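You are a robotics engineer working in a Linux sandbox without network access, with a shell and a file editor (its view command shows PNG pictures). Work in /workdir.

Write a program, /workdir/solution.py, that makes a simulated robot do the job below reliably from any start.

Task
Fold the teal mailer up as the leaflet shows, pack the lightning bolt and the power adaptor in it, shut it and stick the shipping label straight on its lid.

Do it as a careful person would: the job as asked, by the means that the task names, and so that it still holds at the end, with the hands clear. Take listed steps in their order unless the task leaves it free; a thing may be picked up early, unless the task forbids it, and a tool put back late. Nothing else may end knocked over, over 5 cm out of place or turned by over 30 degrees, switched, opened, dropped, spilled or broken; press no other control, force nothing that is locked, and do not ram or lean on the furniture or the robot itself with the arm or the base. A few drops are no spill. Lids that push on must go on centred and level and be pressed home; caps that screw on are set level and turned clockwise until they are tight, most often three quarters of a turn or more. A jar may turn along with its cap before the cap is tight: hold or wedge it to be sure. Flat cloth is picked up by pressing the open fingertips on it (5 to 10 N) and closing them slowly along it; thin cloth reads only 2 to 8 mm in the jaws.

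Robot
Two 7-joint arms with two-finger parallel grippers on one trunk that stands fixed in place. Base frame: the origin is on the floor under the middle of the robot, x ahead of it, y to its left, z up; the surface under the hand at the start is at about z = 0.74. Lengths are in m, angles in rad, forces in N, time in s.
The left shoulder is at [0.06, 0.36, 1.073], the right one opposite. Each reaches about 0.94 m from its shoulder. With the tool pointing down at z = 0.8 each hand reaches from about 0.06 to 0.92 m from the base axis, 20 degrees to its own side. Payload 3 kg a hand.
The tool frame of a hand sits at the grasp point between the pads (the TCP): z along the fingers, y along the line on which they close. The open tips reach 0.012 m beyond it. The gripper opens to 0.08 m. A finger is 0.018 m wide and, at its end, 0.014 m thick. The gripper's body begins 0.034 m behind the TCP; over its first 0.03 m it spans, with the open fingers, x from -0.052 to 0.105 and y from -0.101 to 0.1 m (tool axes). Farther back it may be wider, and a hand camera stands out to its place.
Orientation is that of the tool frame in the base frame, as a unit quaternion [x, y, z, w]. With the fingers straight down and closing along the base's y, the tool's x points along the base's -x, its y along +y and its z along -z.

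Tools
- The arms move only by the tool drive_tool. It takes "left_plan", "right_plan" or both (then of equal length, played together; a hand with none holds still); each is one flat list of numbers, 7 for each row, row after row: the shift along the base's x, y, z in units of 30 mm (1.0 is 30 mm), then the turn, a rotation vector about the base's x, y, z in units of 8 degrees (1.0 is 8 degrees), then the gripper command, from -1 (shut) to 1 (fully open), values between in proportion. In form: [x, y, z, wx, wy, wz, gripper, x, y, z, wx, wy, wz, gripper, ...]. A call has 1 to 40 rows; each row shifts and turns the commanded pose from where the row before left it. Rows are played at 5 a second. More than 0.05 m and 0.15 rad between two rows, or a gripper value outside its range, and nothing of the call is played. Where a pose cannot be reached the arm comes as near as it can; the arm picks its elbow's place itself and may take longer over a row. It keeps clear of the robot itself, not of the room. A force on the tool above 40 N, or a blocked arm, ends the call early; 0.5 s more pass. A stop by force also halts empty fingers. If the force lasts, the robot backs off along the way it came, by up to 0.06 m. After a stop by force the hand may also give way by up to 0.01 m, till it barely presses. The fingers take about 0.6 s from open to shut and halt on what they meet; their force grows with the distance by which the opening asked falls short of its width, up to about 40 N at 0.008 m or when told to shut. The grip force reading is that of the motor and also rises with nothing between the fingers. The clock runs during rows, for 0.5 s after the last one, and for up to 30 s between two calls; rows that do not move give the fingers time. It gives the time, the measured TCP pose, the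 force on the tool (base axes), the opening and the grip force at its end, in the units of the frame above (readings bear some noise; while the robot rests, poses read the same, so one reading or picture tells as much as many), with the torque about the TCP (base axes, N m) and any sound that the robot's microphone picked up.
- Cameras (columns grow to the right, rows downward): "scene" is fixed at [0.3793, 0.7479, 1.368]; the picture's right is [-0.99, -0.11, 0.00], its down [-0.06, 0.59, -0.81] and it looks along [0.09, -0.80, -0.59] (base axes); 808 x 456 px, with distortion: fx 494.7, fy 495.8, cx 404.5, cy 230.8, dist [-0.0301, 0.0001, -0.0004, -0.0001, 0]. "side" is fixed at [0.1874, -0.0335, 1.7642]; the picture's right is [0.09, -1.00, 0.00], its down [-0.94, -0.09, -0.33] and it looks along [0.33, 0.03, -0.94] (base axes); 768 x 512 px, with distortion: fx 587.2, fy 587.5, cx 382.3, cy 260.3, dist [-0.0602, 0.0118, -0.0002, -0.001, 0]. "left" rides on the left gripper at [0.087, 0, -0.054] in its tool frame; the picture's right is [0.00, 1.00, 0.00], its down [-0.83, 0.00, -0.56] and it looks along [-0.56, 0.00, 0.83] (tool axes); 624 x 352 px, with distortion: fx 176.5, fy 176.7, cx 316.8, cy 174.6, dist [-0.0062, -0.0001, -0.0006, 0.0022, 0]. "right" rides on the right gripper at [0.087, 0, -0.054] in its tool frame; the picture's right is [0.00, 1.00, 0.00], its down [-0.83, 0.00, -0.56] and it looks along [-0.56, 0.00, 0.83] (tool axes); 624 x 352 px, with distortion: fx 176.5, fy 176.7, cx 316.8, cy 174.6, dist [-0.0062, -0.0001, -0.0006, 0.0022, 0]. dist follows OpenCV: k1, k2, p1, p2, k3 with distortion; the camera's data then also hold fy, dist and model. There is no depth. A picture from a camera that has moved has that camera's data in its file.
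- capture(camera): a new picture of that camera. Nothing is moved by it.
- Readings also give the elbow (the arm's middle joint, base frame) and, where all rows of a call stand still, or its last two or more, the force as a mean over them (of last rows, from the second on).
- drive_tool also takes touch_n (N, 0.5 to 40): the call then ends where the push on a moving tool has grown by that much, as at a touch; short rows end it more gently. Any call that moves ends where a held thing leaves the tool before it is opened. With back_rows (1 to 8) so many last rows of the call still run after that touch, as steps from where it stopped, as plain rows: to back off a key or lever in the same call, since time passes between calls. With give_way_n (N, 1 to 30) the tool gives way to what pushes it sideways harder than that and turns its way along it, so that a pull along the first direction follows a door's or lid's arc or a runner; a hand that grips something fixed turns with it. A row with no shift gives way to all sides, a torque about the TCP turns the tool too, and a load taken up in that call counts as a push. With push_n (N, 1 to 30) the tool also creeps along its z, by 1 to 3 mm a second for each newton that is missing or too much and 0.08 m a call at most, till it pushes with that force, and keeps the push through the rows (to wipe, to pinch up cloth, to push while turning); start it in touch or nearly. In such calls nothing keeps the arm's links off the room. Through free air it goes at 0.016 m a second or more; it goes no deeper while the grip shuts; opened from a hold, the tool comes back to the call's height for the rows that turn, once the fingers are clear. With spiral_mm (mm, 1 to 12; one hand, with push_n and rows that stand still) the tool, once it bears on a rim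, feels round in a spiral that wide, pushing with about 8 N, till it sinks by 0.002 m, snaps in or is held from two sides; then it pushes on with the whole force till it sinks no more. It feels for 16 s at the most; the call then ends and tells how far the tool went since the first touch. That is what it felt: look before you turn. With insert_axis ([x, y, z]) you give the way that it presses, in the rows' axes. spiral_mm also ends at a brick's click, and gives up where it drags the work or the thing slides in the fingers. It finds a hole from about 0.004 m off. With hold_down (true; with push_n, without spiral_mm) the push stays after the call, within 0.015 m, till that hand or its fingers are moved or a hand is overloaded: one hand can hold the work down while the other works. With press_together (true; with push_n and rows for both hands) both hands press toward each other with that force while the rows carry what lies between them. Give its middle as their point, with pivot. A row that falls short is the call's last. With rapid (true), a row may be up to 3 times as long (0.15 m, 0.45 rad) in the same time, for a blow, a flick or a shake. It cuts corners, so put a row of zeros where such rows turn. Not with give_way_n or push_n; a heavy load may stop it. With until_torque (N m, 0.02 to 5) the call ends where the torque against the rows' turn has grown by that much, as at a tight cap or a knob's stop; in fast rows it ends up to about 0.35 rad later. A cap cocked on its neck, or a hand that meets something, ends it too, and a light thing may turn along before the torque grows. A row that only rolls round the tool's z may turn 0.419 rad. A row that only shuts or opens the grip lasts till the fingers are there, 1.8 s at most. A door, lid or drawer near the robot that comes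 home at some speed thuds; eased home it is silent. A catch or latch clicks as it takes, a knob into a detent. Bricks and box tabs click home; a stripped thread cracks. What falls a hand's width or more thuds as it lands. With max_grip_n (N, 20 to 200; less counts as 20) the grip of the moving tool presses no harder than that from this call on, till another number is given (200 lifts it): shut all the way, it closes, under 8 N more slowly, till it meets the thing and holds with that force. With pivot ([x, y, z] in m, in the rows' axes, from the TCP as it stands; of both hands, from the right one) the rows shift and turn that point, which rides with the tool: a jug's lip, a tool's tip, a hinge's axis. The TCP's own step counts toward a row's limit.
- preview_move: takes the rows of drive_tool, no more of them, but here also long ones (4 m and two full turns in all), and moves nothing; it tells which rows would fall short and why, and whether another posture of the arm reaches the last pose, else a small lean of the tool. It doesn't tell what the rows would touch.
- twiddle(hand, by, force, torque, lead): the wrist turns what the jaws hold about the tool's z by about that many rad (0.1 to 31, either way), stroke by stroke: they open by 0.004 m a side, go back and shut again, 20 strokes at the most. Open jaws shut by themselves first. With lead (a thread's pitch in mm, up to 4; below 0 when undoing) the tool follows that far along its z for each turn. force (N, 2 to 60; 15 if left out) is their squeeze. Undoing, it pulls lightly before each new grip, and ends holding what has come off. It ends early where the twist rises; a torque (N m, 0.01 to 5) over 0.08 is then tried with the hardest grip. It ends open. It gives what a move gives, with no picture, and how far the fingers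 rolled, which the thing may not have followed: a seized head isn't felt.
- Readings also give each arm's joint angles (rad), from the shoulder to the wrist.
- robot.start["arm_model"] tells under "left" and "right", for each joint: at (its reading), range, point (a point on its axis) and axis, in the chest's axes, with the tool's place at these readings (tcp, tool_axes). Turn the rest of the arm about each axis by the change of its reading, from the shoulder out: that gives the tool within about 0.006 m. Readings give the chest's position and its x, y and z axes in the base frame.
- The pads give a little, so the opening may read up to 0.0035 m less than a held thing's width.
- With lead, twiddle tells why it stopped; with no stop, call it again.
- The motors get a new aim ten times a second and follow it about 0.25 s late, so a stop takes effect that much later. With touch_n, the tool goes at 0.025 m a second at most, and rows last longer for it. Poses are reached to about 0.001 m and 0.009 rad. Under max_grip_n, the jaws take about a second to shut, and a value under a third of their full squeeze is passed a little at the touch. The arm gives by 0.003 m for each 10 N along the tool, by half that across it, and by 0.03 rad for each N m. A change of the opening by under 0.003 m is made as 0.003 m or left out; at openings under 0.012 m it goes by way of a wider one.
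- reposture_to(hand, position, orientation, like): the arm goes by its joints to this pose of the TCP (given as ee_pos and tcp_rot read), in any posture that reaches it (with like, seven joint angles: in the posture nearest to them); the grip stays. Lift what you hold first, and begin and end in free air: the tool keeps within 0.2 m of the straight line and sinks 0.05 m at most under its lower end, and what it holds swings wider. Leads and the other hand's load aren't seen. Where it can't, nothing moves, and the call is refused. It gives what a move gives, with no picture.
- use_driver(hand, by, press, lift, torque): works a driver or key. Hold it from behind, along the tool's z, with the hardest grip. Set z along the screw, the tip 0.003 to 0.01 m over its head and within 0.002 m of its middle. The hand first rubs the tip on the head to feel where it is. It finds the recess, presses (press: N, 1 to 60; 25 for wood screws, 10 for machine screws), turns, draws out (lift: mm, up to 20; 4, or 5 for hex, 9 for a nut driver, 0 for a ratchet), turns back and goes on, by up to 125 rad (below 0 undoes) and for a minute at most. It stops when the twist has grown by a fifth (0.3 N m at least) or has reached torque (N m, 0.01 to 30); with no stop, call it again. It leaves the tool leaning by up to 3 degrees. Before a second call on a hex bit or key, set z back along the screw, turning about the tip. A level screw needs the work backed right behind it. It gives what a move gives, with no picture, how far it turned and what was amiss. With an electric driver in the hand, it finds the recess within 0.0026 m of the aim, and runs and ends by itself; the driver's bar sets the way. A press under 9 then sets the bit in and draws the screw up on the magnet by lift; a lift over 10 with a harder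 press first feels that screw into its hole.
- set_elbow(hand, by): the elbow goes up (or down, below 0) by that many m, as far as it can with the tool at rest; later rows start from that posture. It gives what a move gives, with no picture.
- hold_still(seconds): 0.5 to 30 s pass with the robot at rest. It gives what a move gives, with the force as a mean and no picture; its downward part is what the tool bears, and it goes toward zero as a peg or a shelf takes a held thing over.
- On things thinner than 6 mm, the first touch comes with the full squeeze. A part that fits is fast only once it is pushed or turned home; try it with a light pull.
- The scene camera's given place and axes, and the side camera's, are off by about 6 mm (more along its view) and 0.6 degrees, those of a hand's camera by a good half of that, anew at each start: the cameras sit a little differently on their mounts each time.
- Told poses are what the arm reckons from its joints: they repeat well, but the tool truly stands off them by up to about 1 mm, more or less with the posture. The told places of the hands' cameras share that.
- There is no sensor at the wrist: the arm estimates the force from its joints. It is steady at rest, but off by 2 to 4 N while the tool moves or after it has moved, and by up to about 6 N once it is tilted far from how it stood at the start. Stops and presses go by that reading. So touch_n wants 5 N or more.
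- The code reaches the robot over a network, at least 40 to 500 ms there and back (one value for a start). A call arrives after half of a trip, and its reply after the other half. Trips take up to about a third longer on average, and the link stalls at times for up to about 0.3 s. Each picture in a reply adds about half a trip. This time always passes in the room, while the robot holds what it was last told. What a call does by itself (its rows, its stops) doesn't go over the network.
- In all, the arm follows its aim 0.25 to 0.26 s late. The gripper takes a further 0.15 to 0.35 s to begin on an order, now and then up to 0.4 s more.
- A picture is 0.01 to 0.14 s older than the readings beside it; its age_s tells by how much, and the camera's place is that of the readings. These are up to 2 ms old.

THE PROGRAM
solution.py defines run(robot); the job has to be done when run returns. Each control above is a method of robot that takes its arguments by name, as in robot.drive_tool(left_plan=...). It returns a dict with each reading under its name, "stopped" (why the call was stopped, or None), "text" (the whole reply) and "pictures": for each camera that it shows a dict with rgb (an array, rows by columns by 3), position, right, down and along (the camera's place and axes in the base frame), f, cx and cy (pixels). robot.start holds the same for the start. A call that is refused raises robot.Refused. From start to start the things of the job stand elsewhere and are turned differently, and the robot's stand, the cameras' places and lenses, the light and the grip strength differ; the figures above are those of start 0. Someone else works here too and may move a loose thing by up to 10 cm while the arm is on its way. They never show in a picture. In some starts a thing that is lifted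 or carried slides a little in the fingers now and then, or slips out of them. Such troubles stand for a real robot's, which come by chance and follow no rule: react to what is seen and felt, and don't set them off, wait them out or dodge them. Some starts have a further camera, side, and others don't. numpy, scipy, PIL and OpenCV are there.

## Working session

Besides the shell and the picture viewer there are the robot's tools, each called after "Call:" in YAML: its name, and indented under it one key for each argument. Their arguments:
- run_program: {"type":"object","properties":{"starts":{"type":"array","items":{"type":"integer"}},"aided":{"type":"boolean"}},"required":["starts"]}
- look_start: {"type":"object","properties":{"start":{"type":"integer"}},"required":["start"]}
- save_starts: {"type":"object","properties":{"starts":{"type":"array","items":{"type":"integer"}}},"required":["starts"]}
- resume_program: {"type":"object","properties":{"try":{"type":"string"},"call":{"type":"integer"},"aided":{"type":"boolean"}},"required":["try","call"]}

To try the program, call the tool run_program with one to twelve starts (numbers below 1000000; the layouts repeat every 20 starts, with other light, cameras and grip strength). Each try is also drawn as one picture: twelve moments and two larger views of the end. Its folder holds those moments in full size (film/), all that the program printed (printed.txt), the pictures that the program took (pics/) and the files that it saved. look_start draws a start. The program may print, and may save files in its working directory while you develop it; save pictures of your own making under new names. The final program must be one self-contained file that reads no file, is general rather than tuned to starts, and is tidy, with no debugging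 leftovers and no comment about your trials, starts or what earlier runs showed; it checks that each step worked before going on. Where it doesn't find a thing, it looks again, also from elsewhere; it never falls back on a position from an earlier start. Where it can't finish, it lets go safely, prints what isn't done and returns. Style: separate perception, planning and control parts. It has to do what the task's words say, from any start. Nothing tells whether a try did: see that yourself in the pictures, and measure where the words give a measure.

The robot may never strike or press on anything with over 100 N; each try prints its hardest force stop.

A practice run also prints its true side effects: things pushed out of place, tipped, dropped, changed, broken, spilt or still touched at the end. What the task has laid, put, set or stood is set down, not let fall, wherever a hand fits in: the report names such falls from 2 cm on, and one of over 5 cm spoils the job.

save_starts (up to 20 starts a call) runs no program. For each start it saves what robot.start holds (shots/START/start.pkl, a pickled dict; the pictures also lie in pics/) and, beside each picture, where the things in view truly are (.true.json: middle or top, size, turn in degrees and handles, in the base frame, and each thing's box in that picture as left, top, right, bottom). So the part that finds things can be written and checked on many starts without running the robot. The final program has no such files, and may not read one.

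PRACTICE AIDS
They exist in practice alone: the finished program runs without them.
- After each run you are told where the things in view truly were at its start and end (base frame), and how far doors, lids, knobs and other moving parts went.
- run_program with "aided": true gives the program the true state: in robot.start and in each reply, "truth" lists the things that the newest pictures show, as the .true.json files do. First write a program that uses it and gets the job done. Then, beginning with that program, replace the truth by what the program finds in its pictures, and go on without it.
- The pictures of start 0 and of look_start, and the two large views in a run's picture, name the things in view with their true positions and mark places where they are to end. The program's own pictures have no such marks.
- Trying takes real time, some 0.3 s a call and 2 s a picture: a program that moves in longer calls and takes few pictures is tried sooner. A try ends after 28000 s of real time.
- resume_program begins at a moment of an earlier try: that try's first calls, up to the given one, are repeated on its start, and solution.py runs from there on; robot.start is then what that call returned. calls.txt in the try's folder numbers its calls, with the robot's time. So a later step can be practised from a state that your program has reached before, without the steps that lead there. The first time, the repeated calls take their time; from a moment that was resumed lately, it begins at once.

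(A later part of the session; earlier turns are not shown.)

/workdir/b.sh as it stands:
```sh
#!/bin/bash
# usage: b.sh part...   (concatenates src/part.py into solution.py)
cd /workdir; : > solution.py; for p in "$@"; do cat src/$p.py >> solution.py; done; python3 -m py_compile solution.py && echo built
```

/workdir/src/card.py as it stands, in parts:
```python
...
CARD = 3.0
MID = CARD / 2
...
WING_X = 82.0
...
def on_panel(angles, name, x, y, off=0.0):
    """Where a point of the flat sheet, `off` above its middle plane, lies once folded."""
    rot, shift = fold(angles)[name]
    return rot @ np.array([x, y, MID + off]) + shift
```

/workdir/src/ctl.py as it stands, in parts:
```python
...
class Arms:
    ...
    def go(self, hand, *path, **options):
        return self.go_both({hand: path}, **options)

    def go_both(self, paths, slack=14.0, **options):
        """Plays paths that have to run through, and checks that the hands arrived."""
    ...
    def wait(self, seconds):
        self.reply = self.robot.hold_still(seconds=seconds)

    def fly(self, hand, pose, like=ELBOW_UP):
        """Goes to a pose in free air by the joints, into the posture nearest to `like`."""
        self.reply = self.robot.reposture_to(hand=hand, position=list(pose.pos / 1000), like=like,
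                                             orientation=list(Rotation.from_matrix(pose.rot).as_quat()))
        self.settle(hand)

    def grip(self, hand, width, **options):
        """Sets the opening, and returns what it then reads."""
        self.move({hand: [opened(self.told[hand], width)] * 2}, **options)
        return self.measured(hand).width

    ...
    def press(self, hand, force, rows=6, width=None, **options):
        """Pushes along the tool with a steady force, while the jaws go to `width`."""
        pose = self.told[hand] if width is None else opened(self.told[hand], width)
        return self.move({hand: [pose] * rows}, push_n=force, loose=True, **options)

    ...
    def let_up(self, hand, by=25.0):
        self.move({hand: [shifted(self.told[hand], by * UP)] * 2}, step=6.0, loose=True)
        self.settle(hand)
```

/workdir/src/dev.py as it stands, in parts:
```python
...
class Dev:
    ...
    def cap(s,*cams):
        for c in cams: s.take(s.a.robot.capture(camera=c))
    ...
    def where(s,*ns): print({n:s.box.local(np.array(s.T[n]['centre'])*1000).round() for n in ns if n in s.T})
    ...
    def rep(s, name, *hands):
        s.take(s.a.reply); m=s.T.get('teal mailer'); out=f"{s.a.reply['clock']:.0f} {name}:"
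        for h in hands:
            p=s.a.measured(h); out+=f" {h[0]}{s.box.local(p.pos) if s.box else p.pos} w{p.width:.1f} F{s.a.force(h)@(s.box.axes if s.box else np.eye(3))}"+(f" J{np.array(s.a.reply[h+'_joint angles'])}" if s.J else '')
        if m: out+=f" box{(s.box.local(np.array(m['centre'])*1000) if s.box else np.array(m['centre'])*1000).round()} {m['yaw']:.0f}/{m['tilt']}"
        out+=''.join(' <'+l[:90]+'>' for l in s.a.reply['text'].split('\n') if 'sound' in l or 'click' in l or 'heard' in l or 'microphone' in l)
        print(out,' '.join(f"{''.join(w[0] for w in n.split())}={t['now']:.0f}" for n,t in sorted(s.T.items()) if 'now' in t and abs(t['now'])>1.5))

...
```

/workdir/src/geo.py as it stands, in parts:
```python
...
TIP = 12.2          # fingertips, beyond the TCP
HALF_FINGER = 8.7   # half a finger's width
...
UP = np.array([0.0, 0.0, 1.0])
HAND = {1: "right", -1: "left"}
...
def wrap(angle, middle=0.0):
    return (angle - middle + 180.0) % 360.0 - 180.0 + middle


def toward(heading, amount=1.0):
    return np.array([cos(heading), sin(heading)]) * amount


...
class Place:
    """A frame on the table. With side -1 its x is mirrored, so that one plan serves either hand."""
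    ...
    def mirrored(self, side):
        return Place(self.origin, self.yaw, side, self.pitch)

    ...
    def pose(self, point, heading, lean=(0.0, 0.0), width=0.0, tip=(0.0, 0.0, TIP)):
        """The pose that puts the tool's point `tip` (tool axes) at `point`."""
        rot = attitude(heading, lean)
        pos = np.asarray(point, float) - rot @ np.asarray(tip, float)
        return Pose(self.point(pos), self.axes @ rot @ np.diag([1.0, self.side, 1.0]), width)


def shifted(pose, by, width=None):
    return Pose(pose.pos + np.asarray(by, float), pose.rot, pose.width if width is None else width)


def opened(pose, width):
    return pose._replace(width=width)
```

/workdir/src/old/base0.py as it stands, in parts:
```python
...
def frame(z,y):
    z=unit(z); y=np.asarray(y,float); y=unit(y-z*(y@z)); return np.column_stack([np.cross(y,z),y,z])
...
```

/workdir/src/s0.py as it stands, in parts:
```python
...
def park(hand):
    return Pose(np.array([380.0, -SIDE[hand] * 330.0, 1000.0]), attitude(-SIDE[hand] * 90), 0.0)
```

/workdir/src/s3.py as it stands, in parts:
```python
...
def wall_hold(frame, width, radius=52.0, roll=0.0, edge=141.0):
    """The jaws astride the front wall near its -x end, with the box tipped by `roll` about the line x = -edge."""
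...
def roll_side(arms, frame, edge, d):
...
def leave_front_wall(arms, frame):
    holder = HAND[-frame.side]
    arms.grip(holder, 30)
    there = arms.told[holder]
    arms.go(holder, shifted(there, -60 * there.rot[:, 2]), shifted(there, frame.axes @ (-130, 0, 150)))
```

View /workdir/view/m.png

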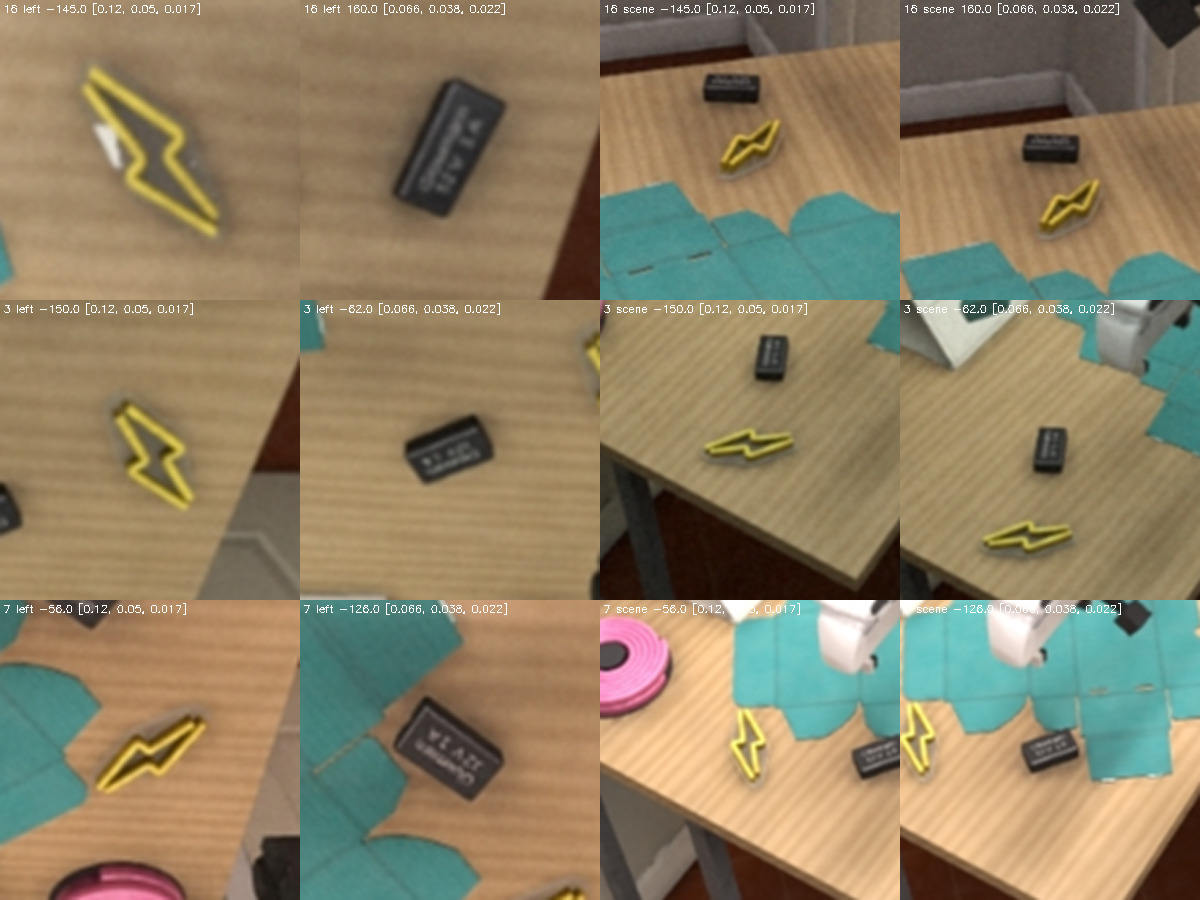

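```bash
cd /workdir && cat > src/s4.py <<'E'

Item = namedtuple("Item", "name heading width height grip_z spot turn")
BOLT = Item("lightning bolt", -153.0, 38.0, 17.0, 6.0, (-20.0, 2.0), 45.0)
ADAPTOR = Item("power adaptor", 180.0, 38.0, 22.0, 10.0, (40.0, -5.0), 90.0)


def item_grasp(item, place, z, width):
    return place.pose((0, 0, z), item.heading, toward(item.heading, 6), width)


def pack(arms, box, item, place, d):
    hand = "left"
    if abs(wrap(place.yaw + item.heading - 140)) > 90:
        place = Place(place.origin, place.yaw + 180)
    arms.go(hand, item_grasp(item, place, 120, 70), item_grasp(item, place, 40, 70), 15.0, item_grasp(item, place, item.grip_z, 70))
    print(arms.grip(hand, 0))
    goal = Place(box.point((*item.spot, 0)), box.yaw + item.turn)
    forward = box.axes @ (0, -25, 0)
    arms.go(hand, 20.0, item_grasp(item, place, 40, 0), 45.0, item_grasp(item, place, 130, 0))
    arms.wait(1); d.rep('weigh', hand)
    arms.go(hand, shifted(item_grasp(item, goal, 130, 0), box.axes @ (-150, -70, 0)), shifted(item_grasp(item, goal, 130, 0), 2 * forward),
            20.0, shifted(item_grasp(item, goal, 90, 0), forward), item_grasp(item, goal, 80, 0), 10.0, item_grasp(item, goal, 24.5, 0))
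    d.rep('low', hand)
    arms.grip(hand, item.width + 7)
    arms.go(hand, item_grasp(item, goal, 80, item.width + 7), shifted(item_grasp(item, goal, 130, 70), 2 * forward),
            shifted(item_grasp(item, goal, 130, 70), box.axes @ (-150, -70, 0)))
    d.cap('side'); d.rep('packed', hand); d.where(item.name); print(d.T[item.name]['yaw'] - box.yaw)


STANDING = 89.0   # the back wall, once the sides hold it
CAUGHT = 125.0    # the lid's angle to the floor at which the side walls have caught its wings


def lid_angles(lid, **more):
    return {"back": STANDING, "lid": lid - STANDING, **{name.replace("_", " "): angle for name, angle in more.items()}}


def wing_grasp(frame, wing, heading, width, lid=90.0, reach=17.0, back_off=0.0):
    """The tip of the outer finger's pad on the outside of a lid wing."""
    point = on_panel(lid_angles(lid, right_wing=wing), "right wing", WING_X + reach, 192, -MID - back_off)
    return frame.pose(point, heading, toward(heading, 35), width, (-HALF_FINGER, -max(width, CARD) / 2, TIP))


def fold_wings(arms, box, d):
    frames = {hand: box.mirrored(side) for side, hand in HAND.items()}

    def both(path, **options):
        arms.go_both({hand: path(frame) for hand, frame in frames.items()}, **options)

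    def around(frame):
        return wing_grasp(frame, 0, 0, 60, back_off=28.5)

    both(lambda f: [shifted(around(f), f.axes @ (110, 0, 60))])
    both(lambda f: [20.0, around(f)]); d.cap('scene'); d.rep('around', 'left', 'right')
    both(lambda f: [opened(around(f), 0)] * 2); d.rep('pinched', 'left', 'right')
    both(lambda f: [wing_grasp(f, t, -t, 0) for t in range(6, 46, 4)]); d.cap('scene'); d.rep('turned', 'left', 'right')
    both(lambda f: [wing_grasp(f, t, h, w, reach=r) for t, h, w, r in ((44, -40, 16, 17), (48, -30, 30, 19), (56, -20, 45, 22), (70, -15, 50, 25), (85, -15, 50, 25), (97, -15, 50, 25))],
         step=5, loose=True)
    d.cap('scene'); d.rep('in', 'left', 'right')
    both(lambda f: [wing_grasp(f, 96, -15, 50, lid, 25) for lid in np.linspace(90, CAUGHT + 3, 14)], loose=True)
    d.cap('scene'); d.rep('down', 'left', 'right')
    both(lambda f: [wing_grasp(f, 90, -15, 50, CAUGHT, 25, 40), shifted(wing_grasp(f, 90, -15, 50, CAUGHT, 25, 140), 80 * UP)], loose=True)
    d.cap('side'); d.rep('caught', 'left', 'right')
E
cat > src/x4.py <<'E'

def item(d,n):
    t=d.T[n]; return Place([t['centre'][0]*1000,t['centre'][1]*1000,740],t['yaw'])
def main(a,d):
    box=Place([415,0,740],-91); d.box=box; arms=a
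    a.told['left']=wall_hold(box,0)._replace(pos=wall_hold(box,0).pos+box.axes@(2,0,0))
    roll_side(a,box,95,d)
    leave_front_wall(a,box)
    a.go('right',box.pose((250,-60,220),-90))
    a.fly('right',park('right')); a.fly('left',park('left'))
    box=d.place(); d.rep('end'); d.cap('scene')
    B,A=item(d,BOLT.name),item(d,ADAPTOR.name)
    pack(a,box,BOLT,B,d)
    box=d.place()
    pack(a,box,ADAPTOR,A,d)
    box=d.place()
    fold_wings(a,box,d)
E
./b.sh geo card ctl dev s0 s2 s3 s4 x4; grep -n " 4[01][0-9]\." runs/049_start16/calls.txt
```

```text
built
145:145 403.9 s hold_still
146:146 404.4 s capture
147:147 407.0 s drive_tool
148:148 410.5 s drive_tool
149:149 411.0 s capture
150:150 414.9 s drive_tool
151:151 417.4 s drive_tool
152:152 417.9 s capture
```

```bash
cd /workdir && sed -i "s/a.told\['left'\]=wall_hold(box,0)._replace.*/a.told['left']=wall_hold(box,0)/" src/x4.py && ./b.sh geo card ctl dev s0 s2 s3 s4 x4
```

```text
built
```

Call:
resume_program:
  try: "049_start16"
  call: 149
  aided: true

```text
start 16: the program ran to its end; ended at 560 s after 60 calls; force stops 0; side effects: none; picture: runs/050_start16/film.png
truly, at the start (base frame, m): teal mailer middle [0.423, 0.002, 0.741], turned -82.0 degrees; lightning bolt middle [0.537, 0.267, 0.748], turned -145.0 degrees; teal mailer inside top [0.427, 0.002, 0.743], turned -82.0 degrees; power adaptor middle [0.549, 0.404, 0.751], turned 160.0 degrees; shipping label middle [0.602, -0.355, 0.815], turned -65.0 degrees; label feeder middle [0.637, -0.339, 0.777], turned -65.0 degrees; teal mailer left lid wing middle [0.582, 0.13, 0.741], turned to 0.0 degrees (shut 90.0, open 0.0); teal mailer right back ear middle [0.525, -0.1, 0.741], turned to 0.0 degrees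 (shut 90.0, open 0.0); teal mailer right inner wall middle [0.45, -0.191, 0.741], turned to 0.0 degrees (shut 90.0, open 0.0); teal mailer right wall top middle [0.445, -0.157, 0.741], turned to 0.0 degrees (shut 90.0, open 0.0); teal mailer left back ear middle [0.493, 0.127, 0.741], turned to 0.0 degrees (shut 90.0, open 0.0); teal mailer right lid wing middle [0.611, -0.079, 0.741], turned to 0.0 degrees (shut 90.0, open 0.0); teal mailer right outer wall middle [0.44, -0.122, 0.741], turned to -0.0 degrees (shut 90.0, open 0.0); teal mailer left inner wall middle [0.397, 0.194, 0.741], turned to 0.0 degrees (shut 90.0, open 0.0); pink neon reel middle [0.875, 0.38, 0.758], turned 12.0 degrees; teal mailer left wall top middle [0.401, 0.16, 0.741], turned to 0.0 degrees (shut 90.0, open 0.0)
truly, at the end (base frame, m): teal mailer middle [0.382, -0.006, 0.742], turned -90.0 degrees; lightning bolt middle [0.384, 0.016, 0.751], turned -44.0 degrees; teal mailer inside top [0.386, -0.006, 0.743], turned -90.0 degrees; power adaptor middle [0.38, -0.043, 0.754], turned -179.0 degrees; shipping label middle [0.602, -0.355, 0.815], turned -65.0 degrees; teal mailer right lid wing middle [0.416, -0.11, 0.856], turned to 19.0 degrees (shut 90.0, open 0.0); teal mailer left lid wing middle [0.414, 0.098, 0.856], turned to 20.2 degrees (shut 90.0, open 0.0); teal mailer right wall top middle [0.382, -0.097, 0.804], turned to 95.0 degrees (shut 90.0, open 0.0); teal mailer left wall top middle [0.381, 0.084, 0.804], turned to 95.0 degrees (shut 90.0, open 0.0); teal mailer right outer wall middle [0.382, -0.1, 0.773], turned to 89.6 degrees (shut 90.0, open 0.0); teal mailer left outer wall middle [0.381, 0.087, 0.773], turned to 89.6 degrees (shut 90.0, open 0.0); teal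 mailer right inner wall middle [0.382, -0.093, 0.773], turned to 85.3 degrees (shut 90.0, open 0.0); teal mailer left inner wall middle [0.381, 0.08, 0.773], turned to 85.4 degrees (shut 90.0, open 0.0); teal mailer left front ear middle [0.349, 0.083, 0.772], turned to 89.5 degrees (shut 90.0, open 0.0); teal mailer tuck flap middle [0.41, -0.006, 0.939], turned to -15.2 degrees (shut 90.0, open 0.0); teal mailer lid middle [0.423, -0.006, 0.858], turned to 13.3 degrees (shut 90.0, open 0.0)
truly, parts that move: teal mailer left lid wing turns from 90 (shut) to 0 (open) degrees: 0 at the start, -0.5 to 42.8 on the way, 20.2 at the end; teal mailer right back ear turns from 90 (shut) to 0 (open) degrees: 0 at the start, -1.3 to 148.5 on the way, 89.5 at the end; teal mailer right inner wall turns from 90 (shut) to 0 (open) degrees: 0 at the start, -0.2 to 112.1 on the way, 85.3 at the end; teal mailer right wall top turns from 90 (shut) to 0 (open) degrees: 0 at the start, -0.4 to 98.1 on the way, 95 at the end; teal mailer left back ear turns from 90 (shut) to 0 (open) degrees: 0 at the start, 0 to 89.5 on the way, 89.5 at the end; teal mailer right lid wing turns from 90 (shut) to 0 (open) degrees: 0 at the start, -0.4 to 41 on the way, 19 at the end; teal mailer right outer wall turns from 90 (shut) to 0 (open) degrees: -0 at the start, -2.3 to 90.4 on the way, 89.6 at the end; teal mailer left inner wall turns from 90 (shut) to 0 (open) degrees: 0 at the start, 0 to 92.5 on the way, 85.4 at the end
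0 lwt=87 rbe=90 rfe=90 riw=90 row=90 rwt=90
470 home: r[88.6  4.9 31.6] w21.6 F[ 3.9 -4.6 26.3] box[-1. -0.  1.] -91/0 fw=86 lbe=90 lfe=90 liw=92 low=90 lwt=87 rbe=90 rfe=90 riw=90 row=90 rwt=91
474 done: r[ 89.5   4.  122.3] w29.4 F[-0.1  0.6 -1. ] box[0. 0. 4.] -91/2 fw=88 lfe=90 liw=92 low=90 lwt=87 rbe=90 rfe=90 riw=90 row=90 rwt=90
490 end: box[0. 0. 1.] -90/0 lfe=90 liw=92 low=90 lwt=87 rbe=90 rfe=90 riw=90 row=90 rwt=90
39.800000000000004
501 weigh: l[-269.3  121.9  141.9] w39.8 F[ 1.1  1.5 -1.3] box[0. 0. 1.] -90/0 bw=89 lbe=90 lfe=90 liw=92 low=90 lwt=87 l=3 rwt=90
508 low: l[-19.4  -0.2  36.7] w39.8 F[ 0.   0.1 -0.2] box[0. 0. 1.] -90/0 bw=89 fw=89 lbe=90 lfe=90 liw=92 low=90 lwt=87 l=3 riw=90 row=90 rwt=90
512 packed: l[-168.7  -69.9  141.9] w69.9 F[ 1.5  1.5 -0.6] box[0. 0. 1.] -90/0 bw=89 fw=89 lbe=90 lfe=90 liw=92 low=90 lwt=87 l=3 rwt=90
{'lightning bolt': array([-20.,   0.,  11.])}
45.0
37.400000000000006
523 weigh: l[-404.9  131.8  142.3] w37.4 F[ 1.4  0.2 -0.8] box[0. 0. 1.] -90/0 lbe=90 lwt=87 rfe=90 riw=90 row=90 rwt=90
529 low: l[40.6 -6.6 37. ] w37.4 F[ 1.8 -0.2 -1.1] box[0. 0. 1.] -90/0 bw=89 fw=89 lfe=90 liw=92 lwt=87 l=3 rfe=90 riw=90 row=90 rwt=90
533 packed: l[-109.7  -76.7  142.9] w70.5 F[ 0.9  0.4 -1.7] box[ 4. -0.  1.] -89/0 bw=89 fw=89 lbe=90 lfe=90 liw=92 low=90 lwt=87 l=3 rwt=90
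{'power adaptor': array([41., -5., 14.])}
-90.0
541 around: l[-113.2   57.5  142.3] w61.4 F[0.6 0.2 2.5] r[113.2  56.6 141.6] w60.3 F[ 0.6 -2.   0.9] box[0. 0. 1.] -89/0 lbe=90 liw=92 low=90 lwt=87 l=3 riw=90 row=90 rwt=90
544 pinched: l[-113.3   57.5  142.5] w2.6 F[0.9 0.2 2.7] r[113.3  56.6 141.8] w2.6 F[1.1 0.8 0.3] box[0. 0. 1.] -89/0 lbe=90 liw=92 low=90 lwt=87 riw=90 row=90 rwt=90
547 turned: l[-105.1   37.2  142.6] w2.6 F[1.1 1.3 1.1] r[105.6  35.8 142.1] w2.6 F[ 0.6  0.7 -1.1] box[0. 0. 2.] -90/0 lbe=90 liw=92 llw=43 low=90 lwt=87 riw=90 rlw=41 row=90 rwt=90
552 in: l[-88.8   4.8 143.2] w49.9 F[-3.4  1.4  2.3] r[ 89.7   4.1 142.7] w50.2 F[ 4.  -1.6  0.2] box[ -0. -15.   2.] -89/0 lbe=90 liw=92 llw=20 low=90 lwt=87 l=7 riw=90 rlw=20 row=90 rwt=89
556 down: l[-91.2 -29.4 122.9] w51.7 F[-9.  11.9 28.1] r[ 92.5 -30.1 122.1] w51.7 F[10.8  8.8 24.7] box[  1. -23.   1.] -89/0 lfe=90 liw=84 llw=28 low=90 lwt=96 l=31 rfe=90 riw=84 rlw=28 row=90 rwt=96
559 caught: l[-231.   -32.1  195.4] w49.9 F[1.4 3.  1.2] r[231.9 -33.4 194.7] w50.2 F[0.9 0.4 0.2] box[  0. -33.   2.] -90/0 lbe=90 lfe=90 liw=85 llw=20 low=90 lwt=95 rfe=90 riw=85 rlw=19 row=90 rwt=95
```

```bash
cd /workdir && python3 - <<'E'
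s=open('src/s4.py').read()
s=s[:s.index('def wing_grasp')]+'''def wing_grasp(frame, wing, heading, width, lid=90.0, back_off=0.0):
    """The tip of the outer finger's pad on the outside of a lid wing."""
    point = on_panel(lid_angles(lid, right_wing=wing), "right wing", WING_X + 23, 190, -MID - back_off)
    return frame.pose(point, heading, toward(heading, 35), width, (-HALF_FINGER, -max(width, CARD) / 2, TIP))


def fold_wings(arms, box, d):
    frames = {hand: box.mirrored(side) for side, hand in HAND.items()}

    def both(path, **options):
        arms.go_both({hand: path(frame) for hand, frame in frames.items()}, **options)

    def around(frame):
        return wing_grasp(frame, 0, 0, 60, back_off=28.5)

    both(lambda f: [shifted(around(f), f.axes @ (110, 0, 60))])
    both(lambda f: [20.0, around(f)])
    both(lambda f: [opened(around(f), 0)] * 2); d.rep('pinched', 'left', 'right')
    for hand, frame in frames.items():
        arms.go(hand, *[wing_grasp(frame, angle, -angle, 0) for angle in range(6, 79, 6)]); d.cap('scene'); d.rep('turned', 'left', 'right')
        keys = ((78, -76, 14), (80, -68, 26), (84, -55, 40), (90, -35, 50), (94, -10, 50))
        arms.go(hand, *[wing_grasp(frame, *key) for key in keys], turn=5, loose=True)
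        d.cap('scene'); d.rep('in', 'left', 'right')
    both(lambda f: [wing_grasp(f, 96, -10, 50, lid) for lid in np.linspace(90, CAUGHT + 3, 14)], loose=True)
    d.cap('scene'); d.rep('down', 'left', 'right')
    both(lambda f: [wing_grasp(f, 90, -10, 50, CAUGHT, 40), shifted(wing_grasp(f, 90, -10, 50, CAUGHT, 140), 80 * UP)], loose=True)
    d.cap('side'); d.rep('caught', 'left', 'right')


def tuck_pinch(frame, lid, tuck, width, out=0.0):
    """The jaws on the tuck flap, from the side."""
    point = on_panel(lid_angles(lid, tuck=tuck), "tuck", 70 + out, 267)
    return frame.pose(point, 90 + lid + tuck, (90, 0), width, tip=(0, 0, 0))


def bend_tuck(arms, frame, d):
    hand = HAND[frame.side]
    arms.go(hand, shifted(tuck_pinch(frame, CAUGHT, 0, 80, 110), 30 * UP), tuck_pinch(frame, CAUGHT, 0, 80, 45),
            15.0, tuck_pinch(frame, CAUGHT, 0, 80))
    print(arms.grip(hand, 0)); d.rep('tuck', hand)
    arms.go(hand, *[tuck_pinch(frame, CAUGHT, angle, 0) for angle in range(5, 81, 5)])
    arms.wait(3); d.cap('scene'); d.rep('bent', hand)
    arms.go(hand, *[tuck_pinch(frame, CAUGHT, angle, 0) for angle in range(75, 49, -5)])
    arms.grip(hand, 24)
    arms.go(hand, tuck_pinch(frame, CAUGHT, 50, 24, 50), shifted(tuck_pinch(frame, CAUGHT, 50, 24, 110), 90 * UP))
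    d.cap('side'); d.rep('free', hand)


def corner_grasp(frame, lid, tuck, reach=34.0, off=0.0):
    """The jaws across the crease between lid and tuck flap, with the ends of their pads `reach` from it."""
    angles = lid_angles(lid, tuck=tuck)
    on_lid = on_panel(angles, "lid", 0, 229.1 - reach, -MID - off)
    on_tuck = on_panel(angles, "tuck", 0, 229.1 + reach, -MID - off)
    return frame.pose((on_lid + on_tuck) / 2, 0, (0, 180 - lid - tuck / 2), np.linalg.norm(on_lid - on_tuck))


def shut_lid(arms, frame, d):
    hand = HAND[frame.side]
    first = corner_grasp(frame, CAUGHT, 45, off=12)
    arms.go(hand, shifted(first, frame.axes @ (120, 0, 90)), shifted(first, 70 * UP), first)
    for keys in ([(CAUGHT, t) for t in range(45, 81, 5)], [(CAUGHT, t) for t in range(85, 113, 3)],
                 [(lid, 113) for lid in range(128, 147, 3)], [(lid, 113) for lid in range(148, 159, 2)]):
        arms.go(hand, *[corner_grasp(frame, *key) for key in keys], loose=True); d.cap('scene'); d.rep(keys[-1], hand)

    def on_lid(lid, lean, width):
        point = on_panel(lid_angles(lid), "lid", 0, 229.1 - 30, -MID)
        return frame.pose(point, 0, (0, lean), width, (0, -width / 2, TIP))

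    arms.go(hand, on_lid(158, -34, 60), on_lid(162, -28, 80), on_lid(170, -14, 80), on_lid(176, 0, 80), step=5, loose=True)
    d.cap('scene'); d.rep('down', hand)
    arms.press(hand, 10, 12); d.rep('pressed', hand)
    arms.let_up(hand, 30); arms.go(hand, shifted(arms.told[hand], frame.axes @ (150, 0, 100))); arms.wait(3)
    d.cap('side'); d.rep('shut', hand)
'''
open('src/s4.py','w').write(s)
E
cat > src/x4.py <<'E'

def main(a,d):
    box=d.place()
    fold_wings(a,box,d)
    a.go('right',park('right'))
    box=d.place(); d.J=True
    bend_tuck(a,box.mirrored(-1),d)
    box=d.place()
    shut_lid(a,box.mirrored(-1),d)
E
./b.sh geo card ctl dev s0 s2 s3 s4 x4; grep -n " 53[0-9]\." runs/050_start16/calls.txt
```

```text
built
194:194 530.6 s drive_tool
195:195 533.2 s drive_tool
196:196 533.7 s capture
197:197 534.5 s capture
198:198 538.3 s drive_tool
```

```bash
cd /workdir && ls && cat b.sh && wc -l src/*.py && cat src/geo.py src/card.py src/ctl.py
```

```text
__pycache__
b.sh
pics
runs
shots
solution.py
src
start0
tools
view
#!/bin/bash
# usage: b.sh part...   (concatenates src/part.py into solution.py)
cd /workdir; : > solution.py; for p in "$@"; do cat src/$p.py >> solution.py; done; python3 -m py_compile solution.py && echo built
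   64 src/card.py
  145 src/ctl.py
   40 src/dev.py
   97 src/geo.py
   74 src/s0.py
   61 src/s2.py
  119 src/s3.py
  110 src/s4.py
   21 src/x1.py
   16 src/x2.py
    6 src/x3.py
    9 src/x4.py
  762 total
import re
import time
from collections import namedtuple

import cv2
import numpy as np
from scipy.spatial.transform import Rotation

# ======================================================================================
# Geometry. Lengths are in mm and angles in degrees; only the Arms class speaks metres.
# ======================================================================================

TIP = 12.2          # fingertips, beyond the TCP
HALF_FINGER = 8.7   # half a finger's width
FINGER = 14.0       # a finger's thickness at its end
UP = np.array([0.0, 0.0, 1.0])
HAND = {1: "right", -1: "left"}
SIDE = {"right": 1, "left": -1}

Pose = namedtuple("Pose", "pos rot width")


def sin(angle):
    return np.sin(np.radians(angle))


def cos(angle):
    return np.cos(np.radians(angle))


def wrap(angle, middle=0.0):
    return (angle - middle + 180.0) % 360.0 - 180.0 + middle


def toward(heading, amount=1.0):
    return np.array([cos(heading), sin(heading)]) * amount


def spin(vector):
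    """The rotation matrix of a rotation vector given in degrees."""
    return Rotation.from_rotvec(np.radians(vector)).as_matrix()


def attitude(heading, lean=(0.0, 0.0)):
    """The tool pointing down with its camera toward `heading`, then its wrist leant toward +x and +y."""
    upright = np.array([[cos(heading), sin(heading), 0], [sin(heading), -cos(heading), 0], [0, 0, -1]])
    return spin([-lean[1], lean[0], 0]) @ upright


def heading_and_lean(rot):
    """The inverse of attitude()."""
    wrist = -rot[:, 2]
    flat = np.hypot(wrist[0], wrist[1])
    lean = wrist[:2] / max(flat, 1e-9) * np.degrees(np.arctan2(flat, wrist[2]))
    upright = spin([lean[1], -lean[0], 0]) @ rot
    return np.degrees(np.arctan2(upright[1, 0], upright[0, 0])), lean


def corner(heading, lean, direction, width=0.0):
    """The corner of the fingertips (tool axes) that stands out farthest in a direction."""
    signs = np.sign(np.round(np.asarray(direction, float) @ attitude(heading, lean), 6))
    return np.array([signs[0] * HALF_FINGER, signs[1] * (width / 2 + FINGER), TIP])


class Place:
    """A frame on the table. With side -1 its x is mirrored, so that one plan serves either hand."""

    def __init__(self, origin, yaw, side=1, pitch=0.0):
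        self.origin = np.array(origin, float)
        self.yaw = float(yaw)
        self.side = side
        self.pitch = pitch
        self.axes = spin(UP * yaw) @ spin([pitch, 0, 0]) @ np.diag([side, 1.0, 1.0])

    def mirrored(self, side):
        return Place(self.origin, self.yaw, side, self.pitch)

    def point(self, local):
        return self.origin + np.asarray(local, float) @ self.axes.T

    def local(self, point):
        return (np.asarray(point, float) - self.origin) @ self.axes

    def pose(self, point, heading, lean=(0.0, 0.0), width=0.0, tip=(0.0, 0.0, TIP)):
        """The pose that puts the tool's point `tip` (tool axes) at `point`."""
        rot = attitude(heading, lean)
        pos = np.asarray(point, float) - rot @ np.asarray(tip, float)
        return Pose(self.point(pos), self.axes @ rot @ np.diag([1.0, self.side, 1.0]), width)


def shifted(pose, by, width=None):
    return Pose(pose.pos + np.asarray(by, float), pose.rot, pose.width if width is None else width)


def opened(pose, width):
    return pose._replace(width=width)


# ======================================================================================
# The mailer. Its frame: the middle of its floor, y toward the lid, z up from the table.
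# ======================================================================================

CARD = 3.0
MID = CARD / 2
HALF_DEPTH = 56.3     # front and back creases
EAR_X = 90.0
SIDE_X = 93.2
WALL = 63.1           # every wall's height, crease to crease
TOP_Z = MID + WALL
LID = 109.7
TUCK = 56.0
WING_X = 82.0

Panel = namedtuple("Panel", "parent hinge outward outline")


def flat_panels():
    def both_ways(half):
        return half + [(-x, y) for x, y in reversed(half)]

    panels = {
        "floor": Panel(None, None, None, both_ways([(93.2, -56.3), (93.2, 56.3)])),
        "front": Panel("floor", (0, -56.3), (0, -1), both_ways([(90, -56.3), (90, -119.3), (11, -119.3), (7, -111.5)])),
        "back": Panel("floor", (0, 56.3), (0, 1), both_ways([(90, 56.3), (90, 119.4)])),
        "lid": Panel("back", (0, 119.4), (0, 1), both_ways([(82, 119.4), (82, 229.1)])),
        "tuck": Panel("lid", (0, 229.1), (0, 1), both_ways([(77.5, 229.1), (76, 266), (71, 279), (59, 285)])),
    }
    ear = [(90, 59), (141, 60), (141, 102), (116, 114.5), (90, 117)]
    for side, name in HAND.items():
        def add(part, parent, hinge, outline):
            panels[f"{name} {part}"] = Panel(parent, (side * hinge, 0), (side, 0), [(side * x, y) for x, y in outline])

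        add("front ear", "front", EAR_X, [(x, -y) for x, y in ear])
        add("back ear", "back", EAR_X, ear)
        add("wing", "lid", WING_X, [(82, 121), (97, 125), (112, 136), (125, 152), (134.5, 170), (134.5, 203), (82, 222)])
        add("outer", "floor", SIDE_X, [(93.2, -57.5), (156.3, -57.5), (156.3, 57.5), (93.2, 57.5)])
        add("top", f"{name} outer", 156.3, [(156.3, -54), (163, -54), (163, 54), (156.3, 54)])
        add("inner", f"{name} top", 163, [(163, -54), (222.5, -51), (222.5, 51), (163, 51)])
    return panels


PANELS = flat_panels()


def fold(angles):
    """For each panel, the rotation and shift that take it from the flat sheet to the given crease angles."""
    placed = {"floor": (np.eye(3), np.zeros(3))}
    for name, panel in PANELS.items():
        if panel.parent:
            rot, shift = placed[panel.parent]
            hinge = np.array([*panel.hinge, MID])
            own = spin(np.array([panel.outward[1], -panel.outward[0], 0]) * angles.get(name, 0.0))
            placed[name] = rot @ own, rot @ (hinge - own @ hinge) + shift
    return placed


def on_panel(angles, name, x, y, off=0.0):
    """Where a point of the flat sheet, `off` above its middle plane, lies once folded."""
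    rot, shift = fold(angles)[name]
    return rot @ np.array([x, y, MID + off]) + shift


# ======================================================================================
# Control: the arms
# ======================================================================================

class Trouble(Exception):
    """A step did not go as planned."""


class Arms:
    """Plays lists of poses, and keeps the pose that each hand was last told."""

    HEADING_MIDDLE = {"left": 125.0, "right": -125.0}   # the middle of each wrist's roll
    ELBOW_UP = [0.5, 0.2, 0.2, 2.3, 0.0, 0.8, -0.8]
    ELBOW_OUT = [0.0, 0.7, 0.9, 2.6, -1.6, 0.9, 0.3]     # lets the tool lean toward the robot

    def __init__(self, robot):
        self.robot = robot
        self.reply = robot.start
        self.clicks = 0
        self.told = {hand: self.measured(hand) for hand in SIDE}
        for hand in SIDE:
            if self.told[hand].width < 6:
                self.told[hand] = opened(self.told[hand], 0.0)

    def measured(self, hand):
        return Pose(np.array(self.reply[hand + "_ee_pos"]) * 1000,
                    Rotation.from_quat(self.reply[hand + "_tcp_rot"]).as_matrix(),
                    min(self.reply[hand + "_grip_width"] * 1000, 80.0))

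    def force(self, hand):
        return np.array(self.reply[hand + "_contact_force"])

    def settle(self, hand):
        """Takes the measured pose for the told one, after a call that chose its own way."""
        self.told[hand] = opened(self.measured(hand), self.told[hand].width)

    def between(self, hand, start, end, step, turn):
        """Poses from start to end, rolling the wrist the way that its range allows."""
        (h0, lean0), (h1, lean1) = heading_and_lean(start.rot), heading_and_lean(end.rot)
        h0, h1 = wrap(h0, self.HEADING_MIDDLE[hand]), wrap(h1, self.HEADING_MIDDLE[hand])
        if abs(wrap(h1 - h0)) < 20:
            h1 = h0 + wrap(h1 - h0)
        angle = np.hypot(h1 - h0, np.linalg.norm(lean1 - lean0))
        count = max(1, int(np.ceil(max(np.linalg.norm(end.pos - start.pos) / step, angle / turn) - 1e-6)))
        return [Pose(start.pos + (end.pos - start.pos) * t,
                     attitude(h0 + (h1 - h0) * t, lean0 + (lean1 - lean0) * t),
                     start.width + (end.width - start.width) * t)
                for t in np.arange(1, count + 1) / count]

    def track(self, hand, path, step, turn):
        """One pose a row. A number in the path sets the step length from there on."""
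        poses = [self.told[hand]]
        for item in path:
            if isinstance(item, Pose):
                poses += self.between(hand, poses[-1], item, step, turn)
            else:
                step = item
        return poses

    @staticmethod
    def rows(poses):
        rows = []
        for a, b in zip(poses, poses[1:]):
            turn = np.degrees(Rotation.from_matrix(b.rot @ a.rot.T).as_rotvec())
            rows += [*(b.pos - a.pos) / 30, *turn / 8, np.clip(b.width / 40 - 1, -1, 1)]
        return [float(value) for value in rows]

    def move(self, paths, step=45.0, turn=7.5, loose=False, **options):
        """Plays a path for one hand or for both, and returns why it stopped early, or None.

        With `loose`, the jaws only guide the work, so the path goes on when they lose touch with it."""
        tracks = {hand: self.track(hand, path, step, turn) for hand, path in paths.items()}
        count = max(len(track) for track in tracks.values())
        for track in tracks.values():
            track += [track[-1]] * (count - len(track))
        done = 0
        while done < count - 1:
            parts = {hand: [self.told[hand]] + track[done + 1:done + 41] for hand, track in tracks.items()}
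            self.reply = self.robot.drive_tool(**{hand + "_plan": self.rows(part) for hand, part in parts.items()},
                                               **options)
            self.clicks += sum(line.count("click") for line in self.reply["text"].splitlines() if "heard" in line)
            stopped = self.reply["stopped"]
            for hand, part in parts.items():
                self.told[hand] = part[-1]
                if stopped or "push_n" in options:
                    self.settle(hand)
            row = re.search(r"row (\d+).*left the tool", stopped or "")
            if stopped and not (loose and row):
                return stopped
            done += max(1, int(row.group(1)) - 1) if stopped else 40
        return None

    def go(self, hand, *path, **options):
        return self.go_both({hand: path}, **options)

    def go_both(self, paths, slack=14.0, **options):
        """Plays paths that have to run through, and checks that the hands arrived."""
        stopped = self.move(paths, **options)
        if stopped:
            raise Trouble("a move was stopped: " + str(stopped)[:120])
        for hand in paths:
            there, told = self.measured(hand), self.told[hand]
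            askew = np.degrees(Rotation.from_matrix(there.rot @ told.rot.T).magnitude())
            if np.linalg.norm(there.pos - told.pos) > slack or askew > 6:
                self.told[hand] = opened(there, told.width)
                raise Trouble(f"the {hand} hand fell short of its pose")

    def wait(self, seconds):
        self.reply = self.robot.hold_still(seconds=seconds)

    def fly(self, hand, pose, like=ELBOW_UP):
        """Goes to a pose in free air by the joints, into the posture nearest to `like`."""
        self.reply = self.robot.reposture_to(hand=hand, position=list(pose.pos / 1000), like=like,
                                             orientation=list(Rotation.from_matrix(pose.rot).as_quat()))
        self.settle(hand)

    def grip(self, hand, width, **options):
        """Sets the opening, and returns what it then reads."""
        self.move({hand: [opened(self.told[hand], width)] * 2}, **options)
        return self.measured(hand).width

    def touch(self, hand, by):
        """Feels along `by`. Returns the pose at which the tool just touches, or None."""
        start = self.told[hand]
        if not self.move({hand: [shifted(start, by)]}, step=1.0, touch_n=5):
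            return None
        return self.told[hand]

    def press(self, hand, force, rows=6, width=None, **options):
        """Pushes along the tool with a steady force, while the jaws go to `width`."""
        pose = self.told[hand] if width is None else opened(self.told[hand], width)
        return self.move({hand: [pose] * rows}, push_n=force, loose=True, **options)

    def hold_down(self, hand, force=18.0):
        """From just above the work, presses it onto the table until the hand is moved again."""
        for _ in range(3):
            stopped = self.move({hand: [self.told[hand]] * 8}, push_n=force, hold_down=True, insert_axis=[0, 0, -1])
            if not stopped and self.force(hand)[2] > force / 2:
                return
        raise Trouble(f"the {hand} hand finds nothing to press on")

    def let_up(self, hand, by=25.0):
        self.move({hand: [shifted(self.told[hand], by * UP)] * 2}, step=6.0, loose=True)
        self.settle(hand)
```

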